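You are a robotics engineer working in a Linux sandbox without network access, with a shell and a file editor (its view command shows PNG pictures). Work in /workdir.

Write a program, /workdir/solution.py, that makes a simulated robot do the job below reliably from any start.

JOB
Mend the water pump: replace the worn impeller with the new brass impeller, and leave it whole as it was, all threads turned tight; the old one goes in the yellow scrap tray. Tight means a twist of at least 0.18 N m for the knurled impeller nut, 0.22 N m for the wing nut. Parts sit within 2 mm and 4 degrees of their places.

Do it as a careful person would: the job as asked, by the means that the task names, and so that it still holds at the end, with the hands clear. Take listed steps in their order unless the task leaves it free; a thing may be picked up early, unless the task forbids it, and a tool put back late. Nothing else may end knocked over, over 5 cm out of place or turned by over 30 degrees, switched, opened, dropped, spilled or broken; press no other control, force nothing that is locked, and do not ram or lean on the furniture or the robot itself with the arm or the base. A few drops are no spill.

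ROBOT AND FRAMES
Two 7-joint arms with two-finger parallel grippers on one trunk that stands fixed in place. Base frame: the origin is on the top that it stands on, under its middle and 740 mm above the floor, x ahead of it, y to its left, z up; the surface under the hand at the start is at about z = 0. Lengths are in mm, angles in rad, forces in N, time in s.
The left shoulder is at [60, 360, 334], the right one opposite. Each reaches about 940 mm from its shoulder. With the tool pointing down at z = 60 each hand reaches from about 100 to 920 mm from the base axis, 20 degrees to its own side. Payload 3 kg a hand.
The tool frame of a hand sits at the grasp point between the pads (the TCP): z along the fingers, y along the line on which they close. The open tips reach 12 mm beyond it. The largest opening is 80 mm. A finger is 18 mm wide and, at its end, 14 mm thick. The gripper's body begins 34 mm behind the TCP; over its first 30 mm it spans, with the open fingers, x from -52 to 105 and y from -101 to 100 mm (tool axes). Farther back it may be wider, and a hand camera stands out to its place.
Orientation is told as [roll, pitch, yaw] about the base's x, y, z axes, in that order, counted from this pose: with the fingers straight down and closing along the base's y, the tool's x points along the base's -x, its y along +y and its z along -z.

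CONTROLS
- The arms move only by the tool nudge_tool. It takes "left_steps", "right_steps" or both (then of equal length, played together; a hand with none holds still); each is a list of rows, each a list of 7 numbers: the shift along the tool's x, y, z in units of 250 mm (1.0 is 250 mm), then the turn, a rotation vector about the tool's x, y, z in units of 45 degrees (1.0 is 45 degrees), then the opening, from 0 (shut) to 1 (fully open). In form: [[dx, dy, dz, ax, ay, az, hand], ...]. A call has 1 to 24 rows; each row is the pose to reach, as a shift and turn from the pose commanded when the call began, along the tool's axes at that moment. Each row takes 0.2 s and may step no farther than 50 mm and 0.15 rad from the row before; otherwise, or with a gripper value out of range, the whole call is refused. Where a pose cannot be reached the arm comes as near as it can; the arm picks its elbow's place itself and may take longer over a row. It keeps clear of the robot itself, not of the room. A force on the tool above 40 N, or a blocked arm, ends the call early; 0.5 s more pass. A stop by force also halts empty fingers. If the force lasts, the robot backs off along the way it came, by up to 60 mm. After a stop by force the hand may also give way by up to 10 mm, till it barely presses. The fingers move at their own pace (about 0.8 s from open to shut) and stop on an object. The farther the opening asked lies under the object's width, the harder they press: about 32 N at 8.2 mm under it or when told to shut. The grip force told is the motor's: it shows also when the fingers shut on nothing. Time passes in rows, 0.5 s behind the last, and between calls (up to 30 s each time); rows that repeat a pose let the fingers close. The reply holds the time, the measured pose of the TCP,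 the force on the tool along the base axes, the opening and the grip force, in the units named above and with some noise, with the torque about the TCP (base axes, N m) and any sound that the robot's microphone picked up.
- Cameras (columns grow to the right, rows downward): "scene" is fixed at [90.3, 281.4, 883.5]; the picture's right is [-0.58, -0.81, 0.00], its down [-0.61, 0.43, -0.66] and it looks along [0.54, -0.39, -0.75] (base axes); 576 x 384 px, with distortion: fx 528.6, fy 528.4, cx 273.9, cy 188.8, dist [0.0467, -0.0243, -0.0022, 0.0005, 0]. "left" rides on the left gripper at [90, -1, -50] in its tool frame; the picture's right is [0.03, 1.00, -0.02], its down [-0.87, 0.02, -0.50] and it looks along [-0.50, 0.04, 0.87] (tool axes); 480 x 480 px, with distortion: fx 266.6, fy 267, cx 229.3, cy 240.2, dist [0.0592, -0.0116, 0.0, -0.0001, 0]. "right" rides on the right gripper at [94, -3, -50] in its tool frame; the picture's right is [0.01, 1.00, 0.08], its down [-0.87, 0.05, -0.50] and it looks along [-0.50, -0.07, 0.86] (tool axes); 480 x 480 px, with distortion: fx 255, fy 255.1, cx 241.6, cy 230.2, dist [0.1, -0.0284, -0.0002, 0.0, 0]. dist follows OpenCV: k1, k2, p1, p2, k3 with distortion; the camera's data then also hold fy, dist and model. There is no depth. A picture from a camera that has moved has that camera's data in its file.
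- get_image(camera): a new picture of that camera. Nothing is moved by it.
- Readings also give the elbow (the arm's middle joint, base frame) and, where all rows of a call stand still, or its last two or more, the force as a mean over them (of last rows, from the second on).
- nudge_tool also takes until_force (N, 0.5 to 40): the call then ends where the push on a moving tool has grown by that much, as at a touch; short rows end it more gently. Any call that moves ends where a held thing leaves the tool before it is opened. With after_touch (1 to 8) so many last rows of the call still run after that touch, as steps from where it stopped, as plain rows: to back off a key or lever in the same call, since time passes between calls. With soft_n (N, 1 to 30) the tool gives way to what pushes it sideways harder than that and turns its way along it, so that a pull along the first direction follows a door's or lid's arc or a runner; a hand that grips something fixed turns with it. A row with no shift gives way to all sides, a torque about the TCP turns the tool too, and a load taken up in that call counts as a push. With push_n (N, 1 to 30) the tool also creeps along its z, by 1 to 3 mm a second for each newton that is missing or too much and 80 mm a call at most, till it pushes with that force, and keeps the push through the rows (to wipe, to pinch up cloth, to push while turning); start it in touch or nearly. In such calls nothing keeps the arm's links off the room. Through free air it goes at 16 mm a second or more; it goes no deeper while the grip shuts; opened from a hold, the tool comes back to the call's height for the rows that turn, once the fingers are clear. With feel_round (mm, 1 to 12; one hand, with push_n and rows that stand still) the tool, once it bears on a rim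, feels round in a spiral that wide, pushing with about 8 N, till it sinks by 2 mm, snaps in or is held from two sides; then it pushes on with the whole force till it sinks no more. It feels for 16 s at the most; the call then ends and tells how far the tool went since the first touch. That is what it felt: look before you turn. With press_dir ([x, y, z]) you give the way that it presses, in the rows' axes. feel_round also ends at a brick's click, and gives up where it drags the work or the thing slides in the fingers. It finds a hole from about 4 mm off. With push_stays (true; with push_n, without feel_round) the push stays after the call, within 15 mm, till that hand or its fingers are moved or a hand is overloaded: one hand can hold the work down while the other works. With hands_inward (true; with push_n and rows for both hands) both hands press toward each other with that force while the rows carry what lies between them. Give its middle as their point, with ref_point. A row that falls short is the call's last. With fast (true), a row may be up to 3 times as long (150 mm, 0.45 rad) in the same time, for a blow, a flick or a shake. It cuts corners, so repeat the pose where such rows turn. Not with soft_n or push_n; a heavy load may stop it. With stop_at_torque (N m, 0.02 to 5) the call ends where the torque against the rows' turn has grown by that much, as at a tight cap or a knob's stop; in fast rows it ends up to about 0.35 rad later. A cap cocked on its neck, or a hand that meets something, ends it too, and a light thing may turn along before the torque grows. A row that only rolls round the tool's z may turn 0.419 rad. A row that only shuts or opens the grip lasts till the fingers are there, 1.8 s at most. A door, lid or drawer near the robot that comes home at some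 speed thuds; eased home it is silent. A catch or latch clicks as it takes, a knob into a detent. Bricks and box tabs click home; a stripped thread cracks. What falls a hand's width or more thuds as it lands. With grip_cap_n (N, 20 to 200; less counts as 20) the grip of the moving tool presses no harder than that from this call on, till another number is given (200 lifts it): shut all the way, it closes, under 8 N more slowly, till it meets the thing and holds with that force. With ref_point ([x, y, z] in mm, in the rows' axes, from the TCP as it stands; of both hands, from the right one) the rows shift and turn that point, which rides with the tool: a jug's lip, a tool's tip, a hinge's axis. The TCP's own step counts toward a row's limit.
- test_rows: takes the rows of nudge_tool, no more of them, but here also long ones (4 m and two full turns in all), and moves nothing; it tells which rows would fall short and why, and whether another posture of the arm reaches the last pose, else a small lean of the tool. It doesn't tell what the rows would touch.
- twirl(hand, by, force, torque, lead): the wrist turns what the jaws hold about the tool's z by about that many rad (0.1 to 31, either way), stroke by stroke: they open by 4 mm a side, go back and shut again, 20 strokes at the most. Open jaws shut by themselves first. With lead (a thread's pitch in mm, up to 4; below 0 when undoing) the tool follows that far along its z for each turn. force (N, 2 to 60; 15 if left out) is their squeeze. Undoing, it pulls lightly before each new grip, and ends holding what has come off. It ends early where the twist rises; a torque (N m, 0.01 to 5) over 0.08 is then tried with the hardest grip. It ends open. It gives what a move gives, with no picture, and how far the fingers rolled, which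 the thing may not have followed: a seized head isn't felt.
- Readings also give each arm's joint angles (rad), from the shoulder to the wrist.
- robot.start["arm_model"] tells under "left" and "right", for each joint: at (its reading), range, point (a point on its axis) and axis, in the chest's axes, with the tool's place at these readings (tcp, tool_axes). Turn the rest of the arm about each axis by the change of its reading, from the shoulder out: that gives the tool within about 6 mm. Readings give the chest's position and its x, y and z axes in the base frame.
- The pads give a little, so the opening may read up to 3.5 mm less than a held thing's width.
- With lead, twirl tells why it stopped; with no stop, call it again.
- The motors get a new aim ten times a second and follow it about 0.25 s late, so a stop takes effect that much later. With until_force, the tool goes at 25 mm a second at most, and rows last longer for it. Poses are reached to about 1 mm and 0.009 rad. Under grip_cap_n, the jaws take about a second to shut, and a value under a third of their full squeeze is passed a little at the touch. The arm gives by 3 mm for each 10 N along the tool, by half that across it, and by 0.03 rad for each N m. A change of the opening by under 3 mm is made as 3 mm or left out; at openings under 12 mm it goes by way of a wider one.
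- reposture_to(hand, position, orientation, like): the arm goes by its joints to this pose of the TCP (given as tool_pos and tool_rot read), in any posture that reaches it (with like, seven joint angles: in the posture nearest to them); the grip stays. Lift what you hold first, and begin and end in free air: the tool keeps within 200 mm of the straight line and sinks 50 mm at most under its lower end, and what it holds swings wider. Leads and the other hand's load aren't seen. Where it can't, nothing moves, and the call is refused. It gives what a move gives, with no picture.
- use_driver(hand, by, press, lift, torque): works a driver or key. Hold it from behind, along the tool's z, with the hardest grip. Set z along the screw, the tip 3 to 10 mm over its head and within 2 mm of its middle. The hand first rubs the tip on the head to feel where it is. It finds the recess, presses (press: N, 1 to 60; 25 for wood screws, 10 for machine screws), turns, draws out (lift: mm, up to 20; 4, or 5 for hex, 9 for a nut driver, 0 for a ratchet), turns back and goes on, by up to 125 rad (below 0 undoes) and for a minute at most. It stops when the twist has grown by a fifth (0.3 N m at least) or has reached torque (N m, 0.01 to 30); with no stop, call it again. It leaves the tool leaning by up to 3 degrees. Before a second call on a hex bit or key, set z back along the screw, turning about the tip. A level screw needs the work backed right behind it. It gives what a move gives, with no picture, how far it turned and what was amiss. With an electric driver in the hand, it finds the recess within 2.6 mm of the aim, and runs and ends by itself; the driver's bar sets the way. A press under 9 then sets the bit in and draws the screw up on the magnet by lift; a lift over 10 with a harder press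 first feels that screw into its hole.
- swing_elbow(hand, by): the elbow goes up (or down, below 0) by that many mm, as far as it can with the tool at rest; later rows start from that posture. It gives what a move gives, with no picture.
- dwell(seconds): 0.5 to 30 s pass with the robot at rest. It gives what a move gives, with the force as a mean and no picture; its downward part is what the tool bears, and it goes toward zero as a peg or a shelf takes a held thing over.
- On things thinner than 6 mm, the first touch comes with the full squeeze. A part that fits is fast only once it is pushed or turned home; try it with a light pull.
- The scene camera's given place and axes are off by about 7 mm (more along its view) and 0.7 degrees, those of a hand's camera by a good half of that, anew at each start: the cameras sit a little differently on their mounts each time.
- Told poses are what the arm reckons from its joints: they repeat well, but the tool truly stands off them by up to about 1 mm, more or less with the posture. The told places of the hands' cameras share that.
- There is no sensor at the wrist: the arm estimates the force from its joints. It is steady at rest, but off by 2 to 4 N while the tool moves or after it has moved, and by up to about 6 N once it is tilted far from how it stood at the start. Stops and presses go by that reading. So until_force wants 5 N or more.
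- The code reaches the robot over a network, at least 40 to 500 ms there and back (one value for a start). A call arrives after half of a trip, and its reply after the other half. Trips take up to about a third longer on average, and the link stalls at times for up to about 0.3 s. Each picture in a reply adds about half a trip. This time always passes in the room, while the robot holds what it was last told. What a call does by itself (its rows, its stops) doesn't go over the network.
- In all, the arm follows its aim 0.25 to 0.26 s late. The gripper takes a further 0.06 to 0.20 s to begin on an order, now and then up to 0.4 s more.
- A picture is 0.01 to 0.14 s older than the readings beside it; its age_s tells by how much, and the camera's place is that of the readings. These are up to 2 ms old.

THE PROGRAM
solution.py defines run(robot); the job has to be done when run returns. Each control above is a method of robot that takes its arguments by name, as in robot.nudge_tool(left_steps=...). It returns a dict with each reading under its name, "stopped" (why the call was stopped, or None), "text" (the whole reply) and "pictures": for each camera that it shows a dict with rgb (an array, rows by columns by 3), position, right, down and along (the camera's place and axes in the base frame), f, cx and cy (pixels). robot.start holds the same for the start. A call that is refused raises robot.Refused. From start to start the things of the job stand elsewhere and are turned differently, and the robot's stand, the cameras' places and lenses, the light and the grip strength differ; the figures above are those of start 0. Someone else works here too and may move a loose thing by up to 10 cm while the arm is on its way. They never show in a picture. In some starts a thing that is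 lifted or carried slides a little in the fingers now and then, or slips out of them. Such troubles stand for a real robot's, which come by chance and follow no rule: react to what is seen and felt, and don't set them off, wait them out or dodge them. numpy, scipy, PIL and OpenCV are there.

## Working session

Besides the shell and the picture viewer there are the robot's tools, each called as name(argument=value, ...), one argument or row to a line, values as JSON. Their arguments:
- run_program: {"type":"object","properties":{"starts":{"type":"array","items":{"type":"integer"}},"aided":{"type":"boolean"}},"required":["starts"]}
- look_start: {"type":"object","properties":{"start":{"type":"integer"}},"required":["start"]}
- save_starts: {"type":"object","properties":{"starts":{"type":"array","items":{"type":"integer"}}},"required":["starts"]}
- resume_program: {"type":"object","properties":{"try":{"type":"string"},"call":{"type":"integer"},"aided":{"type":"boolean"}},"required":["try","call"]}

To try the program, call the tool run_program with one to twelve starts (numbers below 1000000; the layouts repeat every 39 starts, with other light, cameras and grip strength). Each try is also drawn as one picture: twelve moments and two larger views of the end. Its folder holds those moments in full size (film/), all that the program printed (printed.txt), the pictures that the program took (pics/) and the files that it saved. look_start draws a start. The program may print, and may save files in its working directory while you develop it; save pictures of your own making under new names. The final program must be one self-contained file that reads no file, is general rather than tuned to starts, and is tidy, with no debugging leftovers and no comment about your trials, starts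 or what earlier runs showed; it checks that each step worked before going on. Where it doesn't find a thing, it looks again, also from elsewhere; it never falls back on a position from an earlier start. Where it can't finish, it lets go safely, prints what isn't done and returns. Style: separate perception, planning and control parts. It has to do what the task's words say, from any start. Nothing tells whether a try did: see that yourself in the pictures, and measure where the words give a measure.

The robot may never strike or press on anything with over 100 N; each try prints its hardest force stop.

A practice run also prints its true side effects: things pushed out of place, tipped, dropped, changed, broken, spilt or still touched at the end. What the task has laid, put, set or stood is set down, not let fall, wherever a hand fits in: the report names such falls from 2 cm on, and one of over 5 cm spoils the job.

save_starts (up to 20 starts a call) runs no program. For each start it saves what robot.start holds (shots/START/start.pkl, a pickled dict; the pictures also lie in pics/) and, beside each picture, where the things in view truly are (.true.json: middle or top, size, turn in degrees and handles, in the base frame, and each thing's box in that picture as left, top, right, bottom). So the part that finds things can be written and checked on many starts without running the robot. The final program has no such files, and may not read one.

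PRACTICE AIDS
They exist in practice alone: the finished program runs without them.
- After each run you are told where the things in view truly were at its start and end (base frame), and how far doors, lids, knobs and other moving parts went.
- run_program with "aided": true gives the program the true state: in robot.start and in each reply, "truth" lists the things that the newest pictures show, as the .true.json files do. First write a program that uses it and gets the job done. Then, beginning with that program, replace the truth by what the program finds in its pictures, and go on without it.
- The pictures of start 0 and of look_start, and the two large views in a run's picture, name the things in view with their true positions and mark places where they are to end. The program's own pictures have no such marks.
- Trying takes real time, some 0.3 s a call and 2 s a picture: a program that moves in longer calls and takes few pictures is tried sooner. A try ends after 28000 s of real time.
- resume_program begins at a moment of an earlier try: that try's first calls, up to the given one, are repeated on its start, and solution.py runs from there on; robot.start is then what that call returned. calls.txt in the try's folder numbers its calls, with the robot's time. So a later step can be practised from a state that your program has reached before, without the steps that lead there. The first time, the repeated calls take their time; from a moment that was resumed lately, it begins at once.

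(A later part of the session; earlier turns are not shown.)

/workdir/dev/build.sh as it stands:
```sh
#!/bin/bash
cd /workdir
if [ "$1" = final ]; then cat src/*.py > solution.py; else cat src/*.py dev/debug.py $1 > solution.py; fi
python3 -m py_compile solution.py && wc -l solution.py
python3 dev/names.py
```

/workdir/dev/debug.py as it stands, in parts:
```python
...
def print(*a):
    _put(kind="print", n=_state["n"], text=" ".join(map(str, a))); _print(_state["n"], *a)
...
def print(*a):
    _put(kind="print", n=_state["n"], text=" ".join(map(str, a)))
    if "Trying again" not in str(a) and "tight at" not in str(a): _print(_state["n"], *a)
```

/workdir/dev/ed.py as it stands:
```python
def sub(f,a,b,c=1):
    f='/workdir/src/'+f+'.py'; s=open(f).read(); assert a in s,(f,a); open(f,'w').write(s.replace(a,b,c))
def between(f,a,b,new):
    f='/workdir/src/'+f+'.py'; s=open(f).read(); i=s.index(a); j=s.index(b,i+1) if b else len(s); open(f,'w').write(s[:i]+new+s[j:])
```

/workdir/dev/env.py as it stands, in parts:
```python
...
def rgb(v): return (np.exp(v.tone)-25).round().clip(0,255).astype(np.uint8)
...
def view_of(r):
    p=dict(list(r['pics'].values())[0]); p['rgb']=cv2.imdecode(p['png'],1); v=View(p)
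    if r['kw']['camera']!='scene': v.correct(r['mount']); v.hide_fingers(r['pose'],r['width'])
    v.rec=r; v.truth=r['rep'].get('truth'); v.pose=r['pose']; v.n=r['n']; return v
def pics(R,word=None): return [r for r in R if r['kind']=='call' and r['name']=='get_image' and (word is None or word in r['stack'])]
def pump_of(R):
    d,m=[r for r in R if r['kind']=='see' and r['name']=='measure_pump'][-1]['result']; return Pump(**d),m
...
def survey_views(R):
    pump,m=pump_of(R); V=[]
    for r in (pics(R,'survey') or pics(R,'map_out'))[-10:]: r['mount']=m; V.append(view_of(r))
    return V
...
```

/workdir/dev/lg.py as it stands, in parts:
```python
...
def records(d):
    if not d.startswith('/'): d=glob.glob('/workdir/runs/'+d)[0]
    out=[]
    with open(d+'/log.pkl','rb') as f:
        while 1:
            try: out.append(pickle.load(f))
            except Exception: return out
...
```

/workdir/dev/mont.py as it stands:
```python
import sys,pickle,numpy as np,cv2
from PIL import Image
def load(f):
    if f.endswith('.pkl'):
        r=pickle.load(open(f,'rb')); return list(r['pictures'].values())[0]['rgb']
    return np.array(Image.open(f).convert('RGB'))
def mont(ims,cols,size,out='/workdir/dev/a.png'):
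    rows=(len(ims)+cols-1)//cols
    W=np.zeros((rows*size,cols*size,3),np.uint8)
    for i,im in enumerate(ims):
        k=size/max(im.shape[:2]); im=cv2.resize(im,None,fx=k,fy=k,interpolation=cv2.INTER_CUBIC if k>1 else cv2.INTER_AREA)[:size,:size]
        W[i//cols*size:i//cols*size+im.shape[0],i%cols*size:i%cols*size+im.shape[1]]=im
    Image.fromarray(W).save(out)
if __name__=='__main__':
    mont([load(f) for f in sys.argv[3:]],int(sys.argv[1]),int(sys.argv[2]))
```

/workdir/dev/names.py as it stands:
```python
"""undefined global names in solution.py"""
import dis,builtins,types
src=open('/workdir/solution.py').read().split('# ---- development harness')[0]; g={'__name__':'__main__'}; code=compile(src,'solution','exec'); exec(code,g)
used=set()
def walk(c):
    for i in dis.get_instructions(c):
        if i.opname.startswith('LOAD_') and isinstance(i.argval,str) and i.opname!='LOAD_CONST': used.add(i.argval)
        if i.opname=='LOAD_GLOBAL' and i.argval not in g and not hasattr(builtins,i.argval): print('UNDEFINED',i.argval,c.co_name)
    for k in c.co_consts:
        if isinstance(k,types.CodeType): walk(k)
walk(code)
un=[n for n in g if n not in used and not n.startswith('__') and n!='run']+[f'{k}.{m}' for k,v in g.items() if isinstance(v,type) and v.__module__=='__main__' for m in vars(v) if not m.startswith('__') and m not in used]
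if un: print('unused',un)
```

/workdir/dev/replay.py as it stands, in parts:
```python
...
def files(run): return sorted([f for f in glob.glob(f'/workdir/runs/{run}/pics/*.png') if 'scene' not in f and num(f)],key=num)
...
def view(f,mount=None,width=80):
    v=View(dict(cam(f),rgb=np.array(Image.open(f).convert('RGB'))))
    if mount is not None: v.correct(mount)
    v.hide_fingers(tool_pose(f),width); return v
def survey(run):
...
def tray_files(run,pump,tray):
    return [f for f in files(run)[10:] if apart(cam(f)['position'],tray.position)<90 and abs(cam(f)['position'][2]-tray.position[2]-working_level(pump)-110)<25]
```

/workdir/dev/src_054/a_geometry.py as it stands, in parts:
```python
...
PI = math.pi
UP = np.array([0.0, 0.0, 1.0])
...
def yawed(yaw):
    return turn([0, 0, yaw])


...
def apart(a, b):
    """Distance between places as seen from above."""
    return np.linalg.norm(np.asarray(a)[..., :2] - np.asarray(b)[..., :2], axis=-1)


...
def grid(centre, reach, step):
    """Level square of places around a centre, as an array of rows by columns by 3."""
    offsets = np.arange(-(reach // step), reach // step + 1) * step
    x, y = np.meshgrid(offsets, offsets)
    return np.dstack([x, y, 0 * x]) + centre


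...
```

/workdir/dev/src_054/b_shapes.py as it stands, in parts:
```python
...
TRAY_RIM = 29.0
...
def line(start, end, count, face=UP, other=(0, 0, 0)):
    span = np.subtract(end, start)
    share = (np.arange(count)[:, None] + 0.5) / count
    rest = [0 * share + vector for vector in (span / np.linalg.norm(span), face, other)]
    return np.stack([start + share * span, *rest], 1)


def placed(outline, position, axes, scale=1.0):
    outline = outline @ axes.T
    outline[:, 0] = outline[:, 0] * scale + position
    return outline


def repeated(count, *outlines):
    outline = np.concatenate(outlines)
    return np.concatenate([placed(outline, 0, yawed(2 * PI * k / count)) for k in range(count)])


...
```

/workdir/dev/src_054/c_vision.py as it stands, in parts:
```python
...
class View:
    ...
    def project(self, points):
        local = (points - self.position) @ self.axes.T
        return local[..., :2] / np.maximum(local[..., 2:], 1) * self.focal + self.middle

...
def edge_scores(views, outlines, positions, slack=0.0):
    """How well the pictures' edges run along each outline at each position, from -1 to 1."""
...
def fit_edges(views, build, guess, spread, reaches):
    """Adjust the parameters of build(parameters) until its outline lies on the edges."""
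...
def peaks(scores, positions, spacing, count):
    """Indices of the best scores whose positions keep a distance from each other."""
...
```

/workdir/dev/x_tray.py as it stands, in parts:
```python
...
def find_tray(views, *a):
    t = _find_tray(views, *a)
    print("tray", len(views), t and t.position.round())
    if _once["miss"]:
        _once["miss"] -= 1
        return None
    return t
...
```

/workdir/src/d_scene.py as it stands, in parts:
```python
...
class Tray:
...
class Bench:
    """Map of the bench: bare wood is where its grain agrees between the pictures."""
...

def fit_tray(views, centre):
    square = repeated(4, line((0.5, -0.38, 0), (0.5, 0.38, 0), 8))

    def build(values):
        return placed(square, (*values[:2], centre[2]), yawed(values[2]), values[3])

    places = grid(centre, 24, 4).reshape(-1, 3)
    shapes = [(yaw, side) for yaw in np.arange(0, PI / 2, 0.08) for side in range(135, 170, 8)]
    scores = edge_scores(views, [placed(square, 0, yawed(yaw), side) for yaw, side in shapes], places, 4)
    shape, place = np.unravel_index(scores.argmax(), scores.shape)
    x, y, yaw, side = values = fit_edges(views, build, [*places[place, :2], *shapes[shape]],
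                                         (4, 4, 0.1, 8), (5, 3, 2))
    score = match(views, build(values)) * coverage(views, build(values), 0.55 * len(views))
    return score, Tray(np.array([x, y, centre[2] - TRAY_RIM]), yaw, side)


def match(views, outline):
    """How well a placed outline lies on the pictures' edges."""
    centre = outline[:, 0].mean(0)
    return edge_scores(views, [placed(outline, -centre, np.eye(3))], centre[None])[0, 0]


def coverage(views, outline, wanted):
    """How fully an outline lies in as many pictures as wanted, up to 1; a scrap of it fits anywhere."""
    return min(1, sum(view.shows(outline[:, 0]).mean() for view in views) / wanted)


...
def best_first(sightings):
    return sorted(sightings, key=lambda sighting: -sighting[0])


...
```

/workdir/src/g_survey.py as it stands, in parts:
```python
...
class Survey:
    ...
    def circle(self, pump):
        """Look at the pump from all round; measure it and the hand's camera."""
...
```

run_program(
  starts=[240,227,239,246,248,207],
  aided=true,
)

```text
start 240: the program ran to its end; ended at 923 s after 477 calls; force stops 0; side effects: none; picture: runs/056_start240/film.png
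truly, at the start (base frame, mm): new brass impeller middle [457.0, 12.0, 7.0], turned 57.0 degrees; pump inlet cover middle [705.0, -71.0, 172.0], turned -173.0 degrees; knurled impeller nut middle [705.0, -71.0, 173.0], turned 7.0 degrees; wing nut middle [781.0, -62.0, 170.0], turned -42.0 degrees; wing nut middle [630.0, -80.0, 168.0], turned -173.0 degrees; pan top [418.0, -178.0, -4.0], turned -173.0 degrees
truly, at the end (base frame, mm): new brass impeller middle [457.0, 12.0, 7.0], turned 57.0 degrees; pump inlet cover middle [317.0, 19.0, 18.0], turned -173.0 degrees; knurled impeller nut middle [615.0, 79.0, 2.0], turned -172.0 degrees; wing nut middle [555.0, -180.0, 3.0], turned 60.0 degrees; wing nut middle [555.0, 50.0, 3.0], turned 60.0 degrees; worn impeller middle [429.0, -188.0, 11.0], turned 165.0 degrees; pan top [418.0, -178.0, -4.0], turned -173.0 degrees; yellow scrap tray middle [418.0, -178.0, 6.0], turned -173.0 degrees
24 tray 6 [ 416. -179.   -9.]
446 shifted [ 506. -222.   -9.]
453 tray 2 [ 418. -197.   -9.]
462 tray 3 [ 428. -189.   -9.]
476 The pump is mended.

start 227: the program ran to its end; ended at 795 s after 395 calls; force stops 0; side effects: none; picture: runs/056_start227/film.png
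truly, at the start (base frame, mm): new brass impeller middle [13.0, -146.0, 5.0], turned -71.0 degrees; pump inlet cover middle [183.0, 42.0, 153.0], turned -97.0 degrees; knurled impeller nut middle [183.0, 42.0, 155.0], turned 141.0 degrees; wing nut middle [192.0, 109.0, 150.0], turned -78.0 degrees; wing nut middle [175.0, -25.0, 151.0], turned 14.0 degrees; pan top [242.0, -232.0, -4.0], turned -83.0 degrees; leaflet middle [448.0, 88.0, 132.0], turned -96.0 degrees; yellow scrap tray middle [242.0, -232.0, 7.0], turned -83.0 degrees
truly, at the end (base frame, mm): new brass impeller middle [13.0, -146.0, 5.0], turned -71.0 degrees; pump inlet cover middle [263.0, 222.0, 15.0], turned -98.0 degrees; knurled impeller nut middle [385.0, -288.0, 1.0], turned 8.0 degrees; wing nut middle [244.0, -97.0, 2.0], turned -45.0 degrees; wing nut middle [385.0, -368.0, 2.0], turned 75.0 degrees; worn impeller middle [255.0, -225.0, 9.0], turned -180.0 degrees; pan top [242.0, -232.0, -4.0], turned -83.0 degrees; yellow scrap tray middle [242.0, -232.0, 7.0], turned -83.0 degrees; leaflet middle [448.0, 88.0, 132.0], turned -96.0 degrees
30 tray 6 [ 243. -234.   -7.]
364 shifted [ 276. -329.   -7.]
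371 tray 2 [ 243. -234.   -7.]
380 tray 3 [ 243. -234.   -7.]
394 The pump is mended.

start 239: the program ran to its end; ended at 911 s after 474 calls; force stops 0; side effects: none; picture: runs/056_start239/film.png
truly, at the start (base frame, mm): new brass impeller middle [562.0, 323.0, 11.0], turned 83.0 degrees; pump inlet cover middle [757.0, 337.0, 172.0], turned -145.0 degrees; knurled impeller nut middle [757.0, 337.0, 172.0], turned -145.0 degrees; wing nut middle [818.0, 380.0, 169.0], turned 118.0 degrees; wing nut middle [696.0, 295.0, 168.0], turned -145.0 degrees; pan top [574.0, 99.0, 0.0], turned -127.0 degrees; yellow scrap tray middle [574.0, 99.0, 11.0], turned -127.0 degrees
truly, at the end (base frame, mm): new brass impeller middle [562.0, 323.0, 11.0], turned 83.0 degrees; pump inlet cover middle [437.0, 218.0, 22.0], turned -146.0 degrees; knurled impeller nut middle [658.0, 8.0, 6.0], turned -77.0 degrees; wing nut middle [597.0, 418.0, 7.0], turned -74.0 degrees; wing nut middle [757.0, 528.0, 7.0], turned 150.0 degrees; worn impeller middle [575.0, 96.0, 14.0], turned 180.0 degrees; pan top [574.0, 99.0, 0.0], turned -127.0 degrees; yellow scrap tray middle [574.0, 99.0, 11.0], turned -127.0 degrees; leaflet middle [924.0, 170.0, 120.0], turned -154.0 degrees
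24 tray 6 [575.  97.  -4.]
444 shifted [628.  12.  -4.]
451 tray 2 [575.  96.  -4.]
460 tray 3 [575.  96.  -4.]
473 The pump is mended.

start 246: the program ran to its end; ended at 807 s after 423 calls; force stops 0; side effects: none; picture: runs/056_start246/film.png
truly, at the start (base frame, mm): new brass impeller middle [420.0, -165.0, 7.0], turned 85.0 degrees; pump inlet cover middle [615.0, -292.0, 158.0], turned 172.0 degrees; knurled impeller nut middle [615.0, -292.0, 157.0], turned 172.0 degrees; wing nut middle [683.0, -302.0, 155.0], turned 25.0 degrees; wing nut middle [546.0, -283.0, 154.0], turned 172.0 degrees; pan top [320.0, -337.0, -2.0], turned -178.0 degrees; leaflet middle [569.0, -562.0, 132.0], turned 175.0 degrees; yellow scrap tray middle [320.0, -337.0, 9.0], turned -178.0 degrees
truly, at the end (base frame, mm): new brass impeller middle [420.0, -165.0, 7.0], turned 85.0 degrees; pump inlet cover middle [795.0, -201.0, 17.0], turned 172.0 degrees; knurled impeller nut middle [445.0, -353.0, 3.0], turned -92.0 degrees; wing nut middle [345.0, -103.0, 4.0], turned 105.0 degrees; wing nut middle [515.0, -143.0, 4.0], turned 60.0 degrees; worn impeller middle [336.0, -339.0, 11.0], turned 148.0 degrees; pan top [320.0, -337.0, -2.0], turned -178.0 degrees; yellow scrap tray middle [320.0, -337.0, 9.0], turned -178.0 degrees; leaflet middle [569.0, -562.0, 132.0], turned 175.0 degrees
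24 tray 6 [ 320. -340.   -7.]
389 shifted [ 241. -400.   -7.]
396 tray 2 [ 318. -339.   -7.]
402 tray 3 [ 319. -341.   -7.]
416 The pump is mended.

start 248: the program ran to its end; ended at 774 s after 406 calls; force stops 0; side effects: none; picture: runs/056_start248/film.png
truly, at the start (base frame, mm): new brass impeller middle [513.0, -112.0, 13.0], turned 175.0 degrees; pump inlet cover middle [614.0, -257.0, 177.0], turned 178.0 degrees; knurled impeller nut middle [614.0, -257.0, 179.0], turned 164.0 degrees; wing nut middle [690.0, -260.0, 173.0], turned 178.0 degrees; wing nut middle [539.0, -255.0, 173.0], turned 178.0 degrees; pan top [334.0, -189.0, 2.0], turned 165.0 degrees; leaflet middle [663.0, -516.0, 137.0], turned -180.0 degrees
truly, at the end (base frame, mm): new brass impeller middle [513.0, -112.0, 13.0], turned 175.0 degrees; pump inlet cover middle [354.0, -368.0, 24.0], turned 178.0 degrees; knurled impeller nut middle [434.0, -277.0, 9.0], turned 77.0 degrees; wing nut middle [414.0, -88.0, 9.0], turned 30.0 degrees; wing nut middle [704.0, -107.0, 9.0], turned 90.0 degrees; worn impeller middle [333.0, -191.0, 17.0], turned -120.0 degrees; pan top [334.0, -189.0, 3.0], turned 165.0 degrees; yellow scrap tray middle [334.0, -189.0, 14.0], turned 165.0 degrees
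24 tray 6 [ 333. -190.   -2.]
376 shifted [ 274. -110.   -2.]
383 tray 2 [ 333. -191.   -2.]
392 tray 3 [ 333. -191.   -2.]
405 The pump is mended.

start 207: the program ran to its end; ended at 844 s after 435 calls; force stops 0; side effects: none; picture: runs/056_start207/film.png
truly, at the start (base frame, mm): new brass impeller middle [420.0, -165.0, 7.0], turned 85.0 degrees; pump inlet cover middle [615.0, -292.0, 158.0], turned 172.0 degrees; knurled impeller nut middle [615.0, -292.0, 157.0], turned 172.0 degrees; wing nut middle [683.0, -302.0, 155.0], turned 25.0 degrees; wing nut middle [546.0, -283.0, 154.0], turned 172.0 degrees; pan top [320.0, -337.0, -2.0], turned -178.0 degrees; leaflet middle [569.0, -562.0, 132.0], turned 175.0 degrees; yellow scrap tray middle [320.0, -337.0, 9.0], turned -178.0 degrees
truly, at the end (base frame, mm): new brass impeller middle [420.0, -165.0, 7.0], turned 85.0 degrees; pump inlet cover middle [766.0, -172.0, 17.0], turned 173.0 degrees; knurled impeller nut middle [634.0, -122.0, 3.0], turned -18.0 degrees; wing nut middle [345.0, -103.0, 4.0], turned 105.0 degrees; wing nut middle [515.0, -142.0, 4.0], turned 60.0 degrees; worn impeller middle [337.0, -337.0, 11.0], turned 150.0 degrees; pan top [320.0, -337.0, -2.0], turned -178.0 degrees; yellow scrap tray middle [320.0, -337.0, 9.0], turned -178.0 degrees; leaflet middle [569.0, -562.0, 132.0], turned 175.0 degrees
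24 tray 6 [ 321. -339.   -6.]
401 shifted [ 290. -434.   -6.]
411 tray 2 [ 320. -338.   -6.]
420 tray 3 [ 321. -340.   -6.]
434 The pump is mended.
```

```bash
cd /workdir; dev/build.sh final; cd dev; cat > t_tray4.py <<'E'
from env import *
import env
_f=fit_tray
def ft(v,c):
    t0=time.process_time(); r=_f(v,c); print('   cand',c[:2].round(),'score %.2f'%r[0],r[1].position[:2].round(),round(r[1].side),'%.1fs'%(time.process_time()-t0)); return r
env.fit_tray=ft
R=records('056_start240'); pump,m=pump_of(R); b=Bench(survey_views(R),pump)
V=[view_of(r) for r in pics(R,'see_tray')]
for W in (V[:2],V[2:]): print(find_tray(W,b,np.array([506,-222.,0]),200))
mont([rgb(v) for v in V],5,300)
E
python t_tray4.py
```

```text
2065 solution.py
   cand [ 411. -182.] score 0.78 [ 418. -197.] 154 0.2s
   cand [ 541. -257.] score 0.13 [ 566. -242.] 136 0.2s
Tray(position=array([ 417.8 , -196.64,   -8.56]), yaw=np.float64(0.1180756058681446), side=np.float64(154.03582590923105))
   cand [ 416. -187.] score 0.83 [ 428. -189.] 132 0.3s
   cand [ 546. -262.] score 0.10 [ 570. -251.] 158 0.3s
Tray(position=array([ 427.94, -188.73,   -8.56]), yaw=np.float64(0.11650273679863225), side=np.float64(132.4187978398095))
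```

View /workdir/dev/a.png

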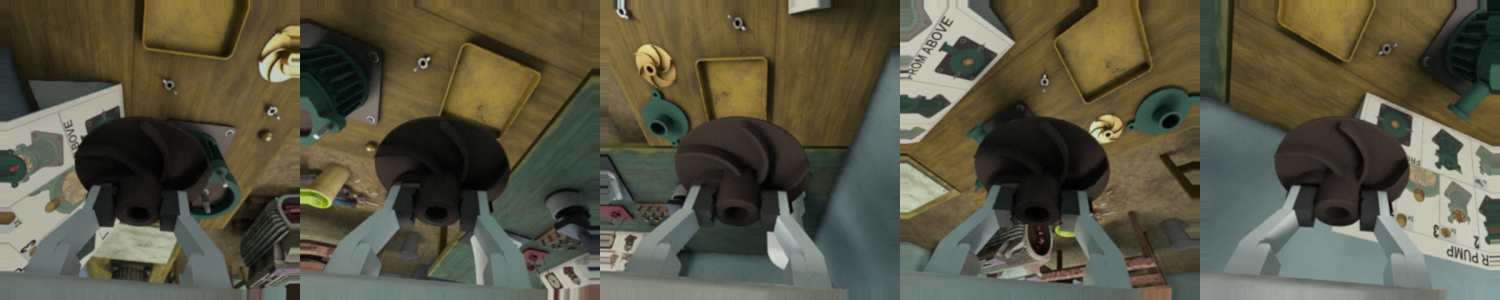

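```bash
cd /workdir/dev; python - <<'E'
from ed import *
between('d_scene','def fit_tray(views, centre):','def match(views','''def fit_tray(views, centre):
    """Score and pose of a tray whose rim lies round a point near the centre."""
    square = repeated(4, line((0.5, -0.38, 0), (0.5, 0.38, 0), 8))

    def build(values):
        return placed(square, (*values[:2], centre[2]), yawed(values[2]), values[3])

    def refined(guess):
        x, y, yaw, side = values = fit_edges(views, build, guess, (4, 4, 0.1, 8), (5, 3, 2))
        score = match(views, build(values)) * coverage(views, build(values), 0.55 * len(views))
        return score, Tray(np.array([x, y, centre[2] - TRAY_RIM]), yaw, side)

    places = grid(centre, 24, 4).reshape(-1, 3)
    shapes = [(yaw, side) for yaw in np.arange(0, PI / 2, 0.04) for side in range(135, 170, 4)]
    scores = edge_scores(views, [placed(square, 0, yawed(yaw), side) for yaw, side in shapes], places, 4)
    guesses = [(*places[k, :2], *shapes[scores[:, k].argmax()]) for k in peaks(scores.max(0), places, 8, 4)]
    return best_first(map(refined, guesses))[0]


''')
E
python t_tray4.py; timeout 560 python t_tray3.py
```

```text
   cand [ 411. -182.] score 0.83 [ 424. -186.] 139 0.7s
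   cand [ 541. -257.] score 0.16 [ 565. -242.] 138 0.7s
Tray(position=array([ 424.2 , -186.11,   -8.56]), yaw=np.float64(0.12127210979482239), side=np.float64(138.81843041909423))
   cand [ 416. -187.] score 0.84 [ 416. -179.] 154 1.0s
   cand [ 546. -262.] score 0.10 [ 570. -251.] 158 1.0s
Tray(position=array([ 416.12, -179.45,   -8.56]), yaw=np.float64(0.1164977218701706), side=np.float64(153.56954750670312))
['207 | T0.88/5.9 f0.11/0.5 | -', '227 | T0.80/5.3 f0.26/4.0 | -', '239 | T0.84/5.9 f0.14/6.0 | -', '240 | T0.80/5.8 f0.13/1.0 | -', '246 | T0.87/5.8 f0.10/6.0 | -', '248 | T0.88/6.0 f0.14/0.6 | -']
80 true lowest [0.78, 0.79, 0.8, 0.8, 0.8] false highest [0.34, 0.34, 0.35, 0.38, 0.38]
```

```bash
cd /workdir; dev/build.sh final; cp solution.py dev/final_057.py; awk 'length>110' solution.py | wc -l; grep -n "open(\|pickle\|truth" solution.py
```

```text
2068 solution.py
0
1092:    def in_the_open(self, part, seen):
1805:            if self.plan.in_the_open(part, seen) and self.believe(part, score, seen):
```

run_program(
  starts=[251,252,253,254,255,256,257,258,259,260,261,262],
)

```text
start 251: the program ran to its end; ended at 1623 s after 794 calls; force stops 0; side effects: none; picture: runs/057_start251/film.png
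truly, at the start (base frame, mm): new brass impeller middle [520.0, 326.0, 10.0], turned -15.0 degrees; pump inlet cover middle [763.0, 354.0, 160.0], turned -145.0 degrees; knurled impeller nut middle [763.0, 354.0, 160.0], turned -145.0 degrees; wing nut middle [820.0, 394.0, 157.0], turned -150.0 degrees; wing nut middle [707.0, 315.0, 157.0], turned 119.0 degrees; pan top [594.0, 124.0, 1.0], turned -137.0 degrees
truly, at the end (base frame, mm): pump inlet cover middle [764.0, 355.0, 160.0], turned -145.0 degrees; knurled impeller nut middle [763.0, 354.0, 160.0], turned -160.0 degrees; wing nut middle [820.0, 394.0, 156.0], turned 123.0 degrees; wing nut middle [707.0, 315.0, 156.0], turned 126.0 degrees; worn impeller middle [594.0, 122.0, 15.0], turned -180.0 degrees; pan top [594.0, 124.0, 1.0], turned -137.0 degrees; yellow scrap tray middle [594.0, 124.0, 13.0], turned -137.0 degrees
The knurled nut is tight at 0.57 N m.
The first wing nut is tight at 0.47 N m.
The second wing nut is tight at 0.55 N m.
The pump is mended.

start 252: the program ran to its end; ended at 1722 s after 831 calls; force stops 0; side effects: none; picture: runs/057_start252/film.png
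truly, at the start (base frame, mm): new brass impeller middle [554.0, -81.0, 7.0], turned 93.0 degrees; pump inlet cover middle [646.0, -198.0, 150.0], turned 178.0 degrees; knurled impeller nut middle [646.0, -198.0, 149.0], turned 178.0 degrees; wing nut middle [712.0, -201.0, 146.0], turned -89.0 degrees; wing nut middle [581.0, -195.0, 147.0], turned -126.0 degrees; pan top [367.0, -218.0, -1.0], turned 173.0 degrees; leaflet middle [551.0, -475.0, 132.0], turned 178.0 degrees; yellow scrap tray middle [367.0, -218.0, 11.0], turned 173.0 degrees
truly, at the end (base frame, mm): new brass impeller middle [646.0, -198.0, 127.0], turned 178.0 degrees; pump inlet cover middle [646.0, -197.0, 150.0], turned 177.0 degrees; knurled impeller nut middle [646.0, -198.0, 149.0], turned -170.0 degrees; wing nut middle [712.0, -201.0, 146.0], turned -136.0 degrees; wing nut middle [581.0, -195.0, 146.0], turned 44.0 degrees; worn impeller middle [365.0, -218.0, 12.0], turned -180.0 degrees; pan top [367.0, -218.0, -1.0], turned 173.0 degrees; yellow scrap tray middle [367.0, -218.0, 11.0], turned 173.0 degrees; leaflet middle [551.0, -475.0, 132.0], turned 178.0 degrees
The knurled nut is tight at 0.29 N m.
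The first wing nut is tight at 1.02 N m.
The second wing nut is tight at 0.86 N m.
The pump is mended.

start 253: the program ran to its end; ended at 1565 s after 855 calls; force stops 0; side effects: none; picture: runs/057_start253/film.png
truly, at the start (base frame, mm): new brass impeller middle [507.0, -146.0, 7.0], turned -12.0 degrees; pump inlet cover middle [644.0, -238.0, 154.0], turned 176.0 degrees; knurled impeller nut middle [644.0, -238.0, 155.0], turned -131.0 degrees; wing nut middle [711.0, -243.0, 150.0], turned 176.0 degrees; wing nut middle [576.0, -233.0, 150.0], turned 176.0 degrees; pan top [326.0, -236.0, -2.0], turned 171.0 degrees
truly, at the end (base frame, mm): new brass impeller middle [644.0, -238.0, 131.0], turned 55.0 degrees; pump inlet cover middle [644.0, -238.0, 154.0], turned 176.0 degrees; knurled impeller nut middle [644.0, -238.0, 154.0], turned 1.0 degrees; wing nut middle [711.0, -243.0, 150.0], turned 153.0 degrees; wing nut middle [576.0, -233.0, 150.0], turned -23.0 degrees; worn impeller middle [341.0, -229.0, 11.0], turned 147.0 degrees; pan top [326.0, -236.0, -2.0], turned 171.0 degrees; yellow scrap tray middle [326.0, -236.0, 10.0], turned 171.0 degrees
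The knurled nut is tight at 0.26 N m.
The first wing nut is tight at 0.67 N m.
The second wing nut is tight at 0.81 N m.
The pump is mended.

start 254: the program ran to its end; ended at 1445 s after 723 calls; force stops 0; side effects: none; picture: runs/057_start254/film.png
truly, at the start (base frame, mm): new brass impeller middle [463.0, -134.0, 10.0], turned 53.0 degrees; pump inlet cover middle [617.0, -260.0, 152.0], turned 179.0 degrees; knurled impeller nut middle [617.0, -260.0, 152.0], turned 179.0 degrees; wing nut middle [682.0, -261.0, 150.0], turned -108.0 degrees; wing nut middle [551.0, -258.0, 149.0], turned 179.0 degrees; pan top [324.0, -171.0, 1.0], turned 166.0 degrees; leaflet middle [527.0, -540.0, 131.0], turned 177.0 degrees
truly, at the end (base frame, mm): new brass impeller middle [617.0, -260.0, 130.0], turned 59.0 degrees; pump inlet cover middle [617.0, -260.0, 152.0], turned 179.0 degrees; knurled impeller nut middle [617.0, -260.0, 152.0], turned -146.0 degrees; wing nut middle [682.0, -261.0, 148.0], turned 69.0 degrees; wing nut middle [551.0, -258.0, 148.0], turned 66.0 degrees; worn impeller middle [325.0, -172.0, 14.0], turned -120.0 degrees; pan top [324.0, -171.0, 1.0], turned 166.0 degrees; yellow scrap tray middle [324.0, -171.0, 12.0], turned 166.0 degrees
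The knurled nut is tight at 0.25 N m.
The first wing nut is tight at 0.90 N m.
The second wing nut is tight at 0.84 N m.
The pump is mended.

start 255: the program ran to its end; ended at 1630 s after 854 calls; force stops 0; side effects: none; picture: runs/057_start255/film.png
truly, at the start (base frame, mm): new brass impeller middle [648.0, -46.0, 14.0], turned 137.0 degrees; pump inlet cover middle [677.0, -209.0, 168.0], turned 178.0 degrees; knurled impeller nut middle [677.0, -209.0, 168.0], turned 178.0 degrees; wing nut middle [749.0, -211.0, 164.0], turned 178.0 degrees; wing nut middle [606.0, -207.0, 164.0], turned 178.0 degrees; pan top [438.0, -142.0, 4.0], turned 106.0 degrees; leaflet middle [561.0, -420.0, 143.0], turned 177.0 degrees; yellow scrap tray middle [438.0, -142.0, 15.0], turned 106.0 degrees
truly, at the end (base frame, mm): new brass impeller middle [677.0, -209.0, 144.0], turned 179.0 degrees; pump inlet cover middle [678.0, -209.0, 168.0], turned 179.0 degrees; knurled impeller nut middle [677.0, -209.0, 168.0], turned -142.0 degrees; wing nut middle [749.0, -211.0, 164.0], turned -11.0 degrees; wing nut middle [606.0, -207.0, 164.0], turned -21.0 degrees; worn impeller middle [438.0, -143.0, 18.0], turned 180.0 degrees; pan top [438.0, -142.0, 4.0], turned 106.0 degrees; yellow scrap tray middle [438.0, -142.0, 15.0], turned 106.0 degrees; leaflet middle [561.0, -420.0, 143.0], turned 177.0 degrees
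The knurled nut is tight at 0.54 N m.
The first wing nut is tight at 0.90 N m.
The second wing nut is tight at 0.69 N m.
The pump is mended.

start 256: the program ran to its end; ended at 1446 s after 797 calls; force stops 0; side effects: none; picture: runs/057_start256/film.png
truly, at the start (base frame, mm): new brass impeller middle [569.0, -40.0, 6.0], turned 95.0 degrees; pump inlet cover middle [720.0, -116.0, 151.0], turned -178.0 degrees; knurled impeller nut middle [720.0, -116.0, 153.0], turned 97.0 degrees; wing nut middle [786.0, -114.0, 147.0], turned -178.0 degrees; wing nut middle [653.0, -119.0, 149.0], turned 113.0 degrees; pan top [456.0, -325.0, -3.0], turned 174.0 degrees; leaflet middle [835.0, -368.0, 130.0], turned -179.0 degrees; yellow scrap tray middle [456.0, -325.0, 7.0], turned 174.0 degrees
truly, at the end (base frame, mm): new brass impeller middle [720.0, -117.0, 128.0], turned 122.0 degrees; pump inlet cover middle [720.0, -116.0, 151.0], turned -178.0 degrees; wing nut middle [786.0, -114.0, 147.0], turned -11.0 degrees; wing nut middle [653.0, -119.0, 147.0], turned -17.0 degrees; worn impeller middle [455.0, -326.0, 10.0], turned 165.0 degrees; pan top [456.0, -325.0, -3.0], turned 174.0 degrees; yellow scrap tray middle [456.0, -325.0, 7.0], turned 174.0 degrees; leaflet middle [835.0, -368.0, 130.0], turned -179.0 degrees
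The knurled nut is tight at 0.59 N m.
The first wing nut is tight at 0.75 N m.
The second wing nut is tight at 0.85 N m.
The pump is mended.

start 257: the program ran to its end; ended at 1723 s after 929 calls; force stops 0; side effects: none; picture: runs/057_start257/film.png
truly, at the start (base frame, mm): new brass impeller middle [577.0, 289.0, 3.0], turned 83.0 degrees; pump inlet cover middle [768.0, 231.0, 152.0], turned -150.0 degrees; knurled impeller nut middle [768.0, 231.0, 151.0], turned -150.0 degrees; wing nut middle [827.0, 265.0, 149.0], turned -95.0 degrees; wing nut middle [709.0, 197.0, 149.0], turned -161.0 degrees; pan top [616.0, 116.0, -6.0], turned -65.0 degrees
truly, at the end (base frame, mm): pump inlet cover middle [768.0, 232.0, 152.0], turned -150.0 degrees; knurled impeller nut middle [768.0, 231.0, 151.0], turned -9.0 degrees; wing nut middle [827.0, 265.0, 148.0], turned 88.0 degrees; wing nut middle [709.0, 197.0, 148.0], turned -90.0 degrees; worn impeller middle [616.0, 115.0, 7.0], turned -109.0 degrees; pan top [616.0, 116.0, -6.0], turned -65.0 degrees; yellow scrap tray middle [616.0, 116.0, 5.0], turned -65.0 degrees; leaflet middle [777.0, -49.0, 133.0], turned -147.0 degrees
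Trying again, as the part slipped out of the fingers.
The knurled nut is tight at 0.36 N m.
The first wing nut is tight at 0.64 N m.
The second wing nut is tight at 0.65 N m.
The pump is mended.

start 258: the program ran to its end; ended at 1730 s after 923 calls; force stops 0; side effects: none; picture: runs/057_start258/film.png
truly, at the start (base frame, mm): new brass impeller middle [512.0, -145.0, 8.0], turned 16.0 degrees; pump inlet cover middle [649.0, -245.0, 163.0], turned 179.0 degrees; knurled impeller nut middle [649.0, -245.0, 163.0], turned -16.0 degrees; wing nut middle [721.0, -247.0, 159.0], turned 179.0 degrees; wing nut middle [578.0, -244.0, 159.0], turned 179.0 degrees; pan top [402.0, -308.0, -2.0], turned -170.0 degrees; leaflet middle [633.0, -514.0, 133.0], turned 178.0 degrees
truly, at the end (base frame, mm): new brass impeller middle [650.0, -245.0, 139.0], turned -1.0 degrees; pump inlet cover middle [650.0, -245.0, 163.0], turned 179.0 degrees; knurled impeller nut middle [649.0, -245.0, 163.0], turned -76.0 degrees; wing nut middle [721.0, -247.0, 159.0], turned -101.0 degrees; wing nut middle [578.0, -244.0, 159.0], turned 79.0 degrees; worn impeller middle [401.0, -310.0, 12.0], turned 176.0 degrees; pan top [402.0, -308.0, -2.0], turned -170.0 degrees; yellow scrap tray middle [402.0, -308.0, 10.0], turned -170.0 degrees; leaflet middle [633.0, -514.0, 133.0], turned 178.0 degrees
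Trying again, as the part slipped out of the fingers.
The knurled nut is tight at 0.50 N m.
Trying again, as the part slipped out of the fingers.
The first wing nut is tight at 0.49 N m.
The second wing nut is tight at 0.61 N m.
The pump is mended.

start 259: the program ran to its end; ended at 1723 s after 895 calls; force stops 0; side effects: none; picture: runs/057_start259/film.png
truly, at the start (base frame, mm): new brass impeller middle [632.0, 55.0, 10.0], turned -35.0 degrees; pump inlet cover middle [738.0, -57.0, 170.0], turned -166.0 degrees; knurled impeller nut middle [738.0, -57.0, 169.0], turned -166.0 degrees; wing nut middle [809.0, -39.0, 166.0], turned 45.0 degrees; wing nut middle [667.0, -74.0, 168.0], turned 140.0 degrees; pan top [447.0, -146.0, 0.0], turned -142.0 degrees
truly, at the end (base frame, mm): new brass impeller middle [738.0, -57.0, 145.0], turned 74.0 degrees; pump inlet cover middle [738.0, -57.0, 170.0], turned -166.0 degrees; knurled impeller nut middle [738.0, -57.0, 169.0], turned 157.0 degrees; wing nut middle [809.0, -39.0, 166.0], turned -109.0 degrees; wing nut middle [667.0, -74.0, 166.0], turned 50.0 degrees; worn impeller middle [458.0, -161.0, 14.0], turned -166.0 degrees; pan top [447.0, -146.0, 0.0], turned -142.0 degrees; yellow scrap tray middle [447.0, -146.0, 11.0], turned -142.0 degrees; leaflet middle [785.0, -339.0, 123.0], turned -169.0 degrees
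The knurled nut is tight at 0.43 N m.
The first wing nut is tight at 0.87 N m.
The second wing nut is tight at 0.90 N m.
The pump is mended.

start 260: the program ran to its end; ended at 1639 s after 867 calls; force stops 0; side effects: none; picture: runs/057_start260/film.png
truly, at the start (base frame, mm): new brass impeller middle [489.0, 51.0, 10.0], turned -109.0 degrees; pump inlet cover middle [732.0, -46.0, 176.0], turned -173.0 degrees; knurled impeller nut middle [732.0, -46.0, 177.0], turned 171.0 degrees; wing nut middle [808.0, -37.0, 174.0], turned 47.0 degrees; wing nut middle [657.0, -55.0, 171.0], turned -173.0 degrees; pan top [426.0, -121.0, -1.0], turned -154.0 degrees; leaflet middle [734.0, -324.0, 136.0], turned -173.0 degrees
truly, at the end (base frame, mm): new brass impeller middle [732.0, -46.0, 150.0], turned -114.0 degrees; pump inlet cover middle [732.0, -46.0, 176.0], turned -173.0 degrees; knurled impeller nut middle [732.0, -46.0, 175.0], turned 96.0 degrees; wing nut middle [808.0, -37.0, 171.0], turned -132.0 degrees; wing nut middle [657.0, -55.0, 171.0], turned -49.0 degrees; worn impeller middle [426.0, -121.0, 14.0], turned -165.0 degrees; pan top [426.0, -121.0, -1.0], turned -154.0 degrees; yellow scrap tray middle [426.0, -121.0, 11.0], turned -154.0 degrees; leaflet middle [734.0, -324.0, 136.0], turned -173.0 degrees
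The knurled nut is tight at 0.32 N m.
The first wing nut is tight at 0.79 N m.
The second wing nut is tight at 0.71 N m.
The pump is mended.

start 261: the program ran to its end; ended at 1721 s after 812 calls; force stops 0; side effects: none; picture: runs/057_start261/film.png
truly, at the start (base frame, mm): new brass impeller middle [565.0, 377.0, 4.0], turned 121.0 degrees; pump inlet cover middle [754.0, 374.0, 150.0], turned -144.0 degrees; wing nut middle [808.0, 414.0, 148.0], turned 175.0 degrees; wing nut middle [700.0, 334.0, 147.0], turned 9.0 degrees; pan top [506.0, 223.0, -6.0], turned -128.0 degrees
truly, at the end (base frame, mm): pump inlet cover middle [755.0, 374.0, 150.0], turned -144.0 degrees; wing nut middle [808.0, 414.0, 146.0], turned 129.0 degrees; wing nut middle [700.0, 334.0, 146.0], turned 132.0 degrees; worn impeller middle [506.0, 220.0, 8.0], turned 180.0 degrees; pan top [506.0, 223.0, -6.0], turned -128.0 degrees; yellow scrap tray middle [506.0, 223.0, 5.0], turned -128.0 degrees; leaflet middle [870.0, 112.0, 132.0], turned -145.0 degrees
The knurled nut is tight at 0.30 N m.
The first wing nut is tight at 0.88 N m.
The second wing nut is tight at 0.77 N m.
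The pump is mended.

start 262: the program ran to its end; ended at 1610 s after 852 calls; force stops 0; side effects: none; picture: runs/057_start262/film.png
truly, at the start (base frame, mm): new brass impeller middle [464.0, 222.0, 5.0], turned 110.0 degrees; pump inlet cover middle [746.0, 279.0, 157.0], turned -148.0 degrees; knurled impeller nut middle [746.0, 279.0, 157.0], turned -148.0 degrees; wing nut middle [806.0, 316.0, 154.0], turned 15.0 degrees; wing nut middle [687.0, 242.0, 154.0], turned 127.0 degrees; pan top [602.0, 150.0, -5.0], turned -177.0 degrees; yellow scrap tray middle [602.0, 150.0, 6.0], turned -177.0 degrees
truly, at the end (base frame, mm): pump inlet cover middle [747.0, 278.0, 157.0], turned -148.0 degrees; knurled impeller nut middle [746.0, 279.0, 157.0], turned -176.0 degrees; wing nut middle [806.0, 316.0, 153.0], turned 140.0 degrees; wing nut middle [687.0, 242.0, 153.0], turned -55.0 degrees; worn impeller middle [603.0, 149.0, 9.0], turned -45.0 degrees; pan top [602.0, 150.0, -5.0], turned -177.0 degrees; yellow scrap tray middle [602.0, 150.0, 6.0], turned -177.0 degrees; leaflet middle [920.0, 67.0, 129.0], turned -150.0 degrees
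The knurled nut is tight at 0.24 N m.
The first wing nut is tight at 0.74 N m.
The second wing nut is tight at 0.68 N m.
The pump is mended.
```

```bash
cd /workdir/dev; cat > t_tray5.py <<'E'
from replay import *
import sol
from mont import mont
run='057_start259'
pump,m,bench,tray,k=survey(run); print(tray)
T=tray_files(run,pump,tray); V=[view(f,m,23) for f in T[:2]]
t=find_tray(V,bench,tray.position,200); print(t)
sq=repeated(4, line((0.5, -0.38, 0), (0.5, 0.38, 0), 8))
O=[placed(sq,x.position+TRAY_RIM*UP,yawed(x.yaw),x.side) for x in (tray,t)]
print([match(V,o) for o in O])
ims=[]
for v in V:
    im=(np.exp(v.tone)-25).clip(0,255).astype(np.uint8)
    for o,c in zip(O,((0,255,0),(255,0,0))):
        for p in v.project(o[:,0]): cv2.circle(im,tuple(map(int,p)),1,c,-1)
    ims.append(im)
mont(ims,2,520)
E
python t_tray5.py
```

```text
Tray(position=array([ 446.64, -148.78,   -4.06]), yaw=np.float64(0.660810168999567), side=np.float64(144.94234353805203))
Tray(position=array([ 458.8 , -160.27,   -4.06]), yaw=np.float64(0.6616991547429798), side=np.float64(147.8369069180763))
[np.float64(0.9115345346808723), np.float64(0.6903578474866003)]
```

View /workdir/dev/a.png

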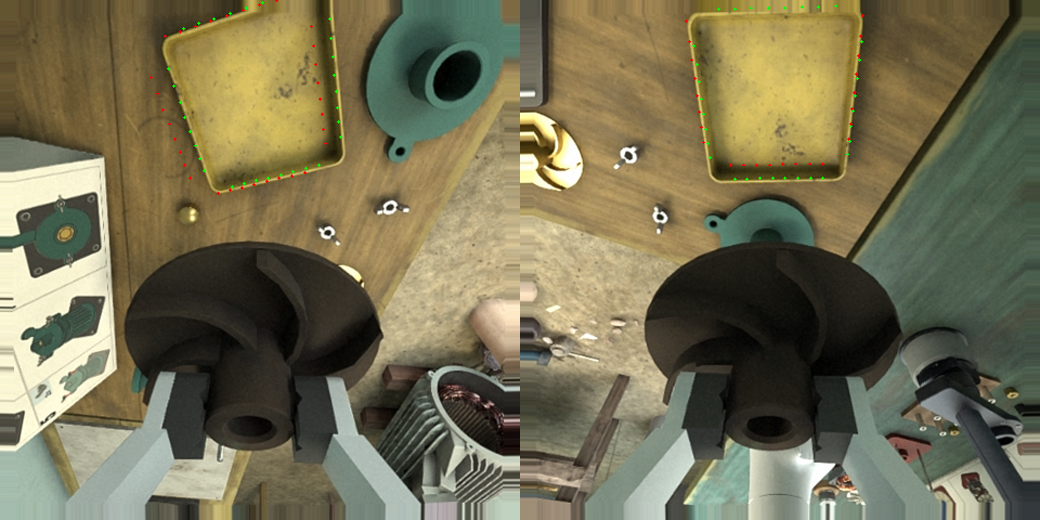

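```bash
cd /workdir/dev; cat > t_tray6.py <<'E'
import os; os.environ['OMP_NUM_THREADS']=os.environ['OPENBLAS_NUM_THREADS']='1'
from replay import *
import sol
from multiprocessing import Pool
cv2.setNumThreads(1)
_f=sol.fit_tray; C=[]
def ft(v,c):
    r=_f(v,c); C.append((*r,c)); return r
def one(run):
    pump,m,bench,tray,k=survey(run); sol.fit_tray=ft; F=files(run); T=tray_files(run,pump,tray); out=[]
    for V in ([view(f,m) for f in F[k:k+6]],[view(f,m,23) for f in T[:2]]):
        C.clear(); t=find_tray(V,bench,*((pump.position,600) if len(V)>2 else (tray.position,200)))
        good=min(C,key=lambda c:apart(c[2],tray.position))
        out+=[np.abs(good[2]-tray.position)[:2].max(),apart(t.position,tray.position) if t else 999,good[0],max([c[0] for c in C if apart(c[1].position,tray.position)>30],default=0)]
    return [int(run[-3:]),*out]
runs=[d.split('/')[-1] for d in sorted(glob.glob('/workdir/runs/0[45][0-9]_start2[0-9][0-9]')) if d[-12:-9] not in('056','053','049')]
with Pool(2) as p: A=np.array(p.map(one,runs,1))
print(len(A))
for j,n in enumerate(['peak off','error','score','false']*2,1):
    o=np.argsort(A[:,j]*(1 if n=='score' else -1))[:5]; print('survey' if j<5 else 'relook',n,[(int(A[i,0]),round(float(A[i,j]),2)) for i in o])
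E
timeout 570 python t_tray6.py
```

```text
75
survey peak off [(259, 22.89), (253, 22.1), (213, 16.65), (237, 16.65), (206, 15.73)]
survey error [(240, 4.58), (233, 3.42), (235, 3.27), (217, 3.17), (221, 3.12)]
survey score [(202, 0.8), (240, 0.8), (227, 0.81), (270, 0.81), (243, 0.82)]
survey false [(211, 0.28), (261, 0.28), (222, 0.28), (233, 0.27), (227, 0.26)]
relook peak off [(259, 35.0), (226, 25.0), (252, 25.0), (219, 20.0), (220, 20.0)]
relook error [(259, 16.73), (273, 3.61), (238, 3.42), (229, 3.28), (233, 3.23)]
relook score [(259, 0.69), (201, 0.86), (215, 0.87), (248, 0.88), (253, 0.88)]
relook false [(272, 0.38), (211, 0.38), (250, 0.35), (249, 0.34), (203, 0.34)]
```

```bash
cd /workdir/dev; python - <<'E'
from ed import *
sub('d_scene','''    places = grid(centre, 24, 4).reshape(-1, 3)
    shapes = [(yaw, side) for yaw in np.arange(0, PI / 2, 0.04) for side in range(135, 170, 4)]''','''    places = grid(centre, 48, 4).reshape(-1, 3)
    shapes = [(yaw, side) for yaw in np.arange(0, PI / 2, 0.06) for side in range(135, 170, 5)]''')
E
python t_tray4.py; timeout 1500 python t_tray6.py
```

```text
   cand [ 411. -182.] score 0.83 [ 424. -186.] 139 1.3s
   cand [ 541. -257.] score 0.31 [ 565. -208.] 136 1.3s
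Tray(position=array([ 424.19, -186.11,   -8.56]), yaw=np.float64(0.12138728299382077), side=np.float64(138.82424633745012))
   cand [ 416. -187.] score 0.84 [ 416. -179.] 154 1.9s
   cand [ 546. -262.] score 0.30 [ 510. -311.] 135 2.0s
Tray(position=array([ 416.12, -179.45,   -8.56]), yaw=np.float64(0.1164977218701706), side=np.float64(153.56954750670312))
75
survey peak off [(259, 22.89), (253, 22.1), (213, 16.65), (237, 16.65), (206, 15.73)]
survey error [(240, 4.56), (233, 3.42), (235, 3.27), (217, 3.17), (221, 3.12)]
survey score [(240, 0.8), (202, 0.81), (227, 0.81), (270, 0.81), (239, 0.82)]
survey false [(245, 0.38), (211, 0.29), (254, 0.29), (222, 0.29), (218, 0.29)]
relook peak off [(259, 35.0), (226, 25.0), (252, 25.0), (219, 20.0), (220, 20.0)]
relook error [(273, 3.61), (252, 3.58), (238, 3.42), (229, 3.39), (233, 3.23)]
relook score [(201, 0.86), (215, 0.87), (252, 0.87), (211, 0.88), (248, 0.88)]
relook false [(254, 0.46), (272, 0.39), (269, 0.39), (270, 0.39), (257, 0.39)]
```

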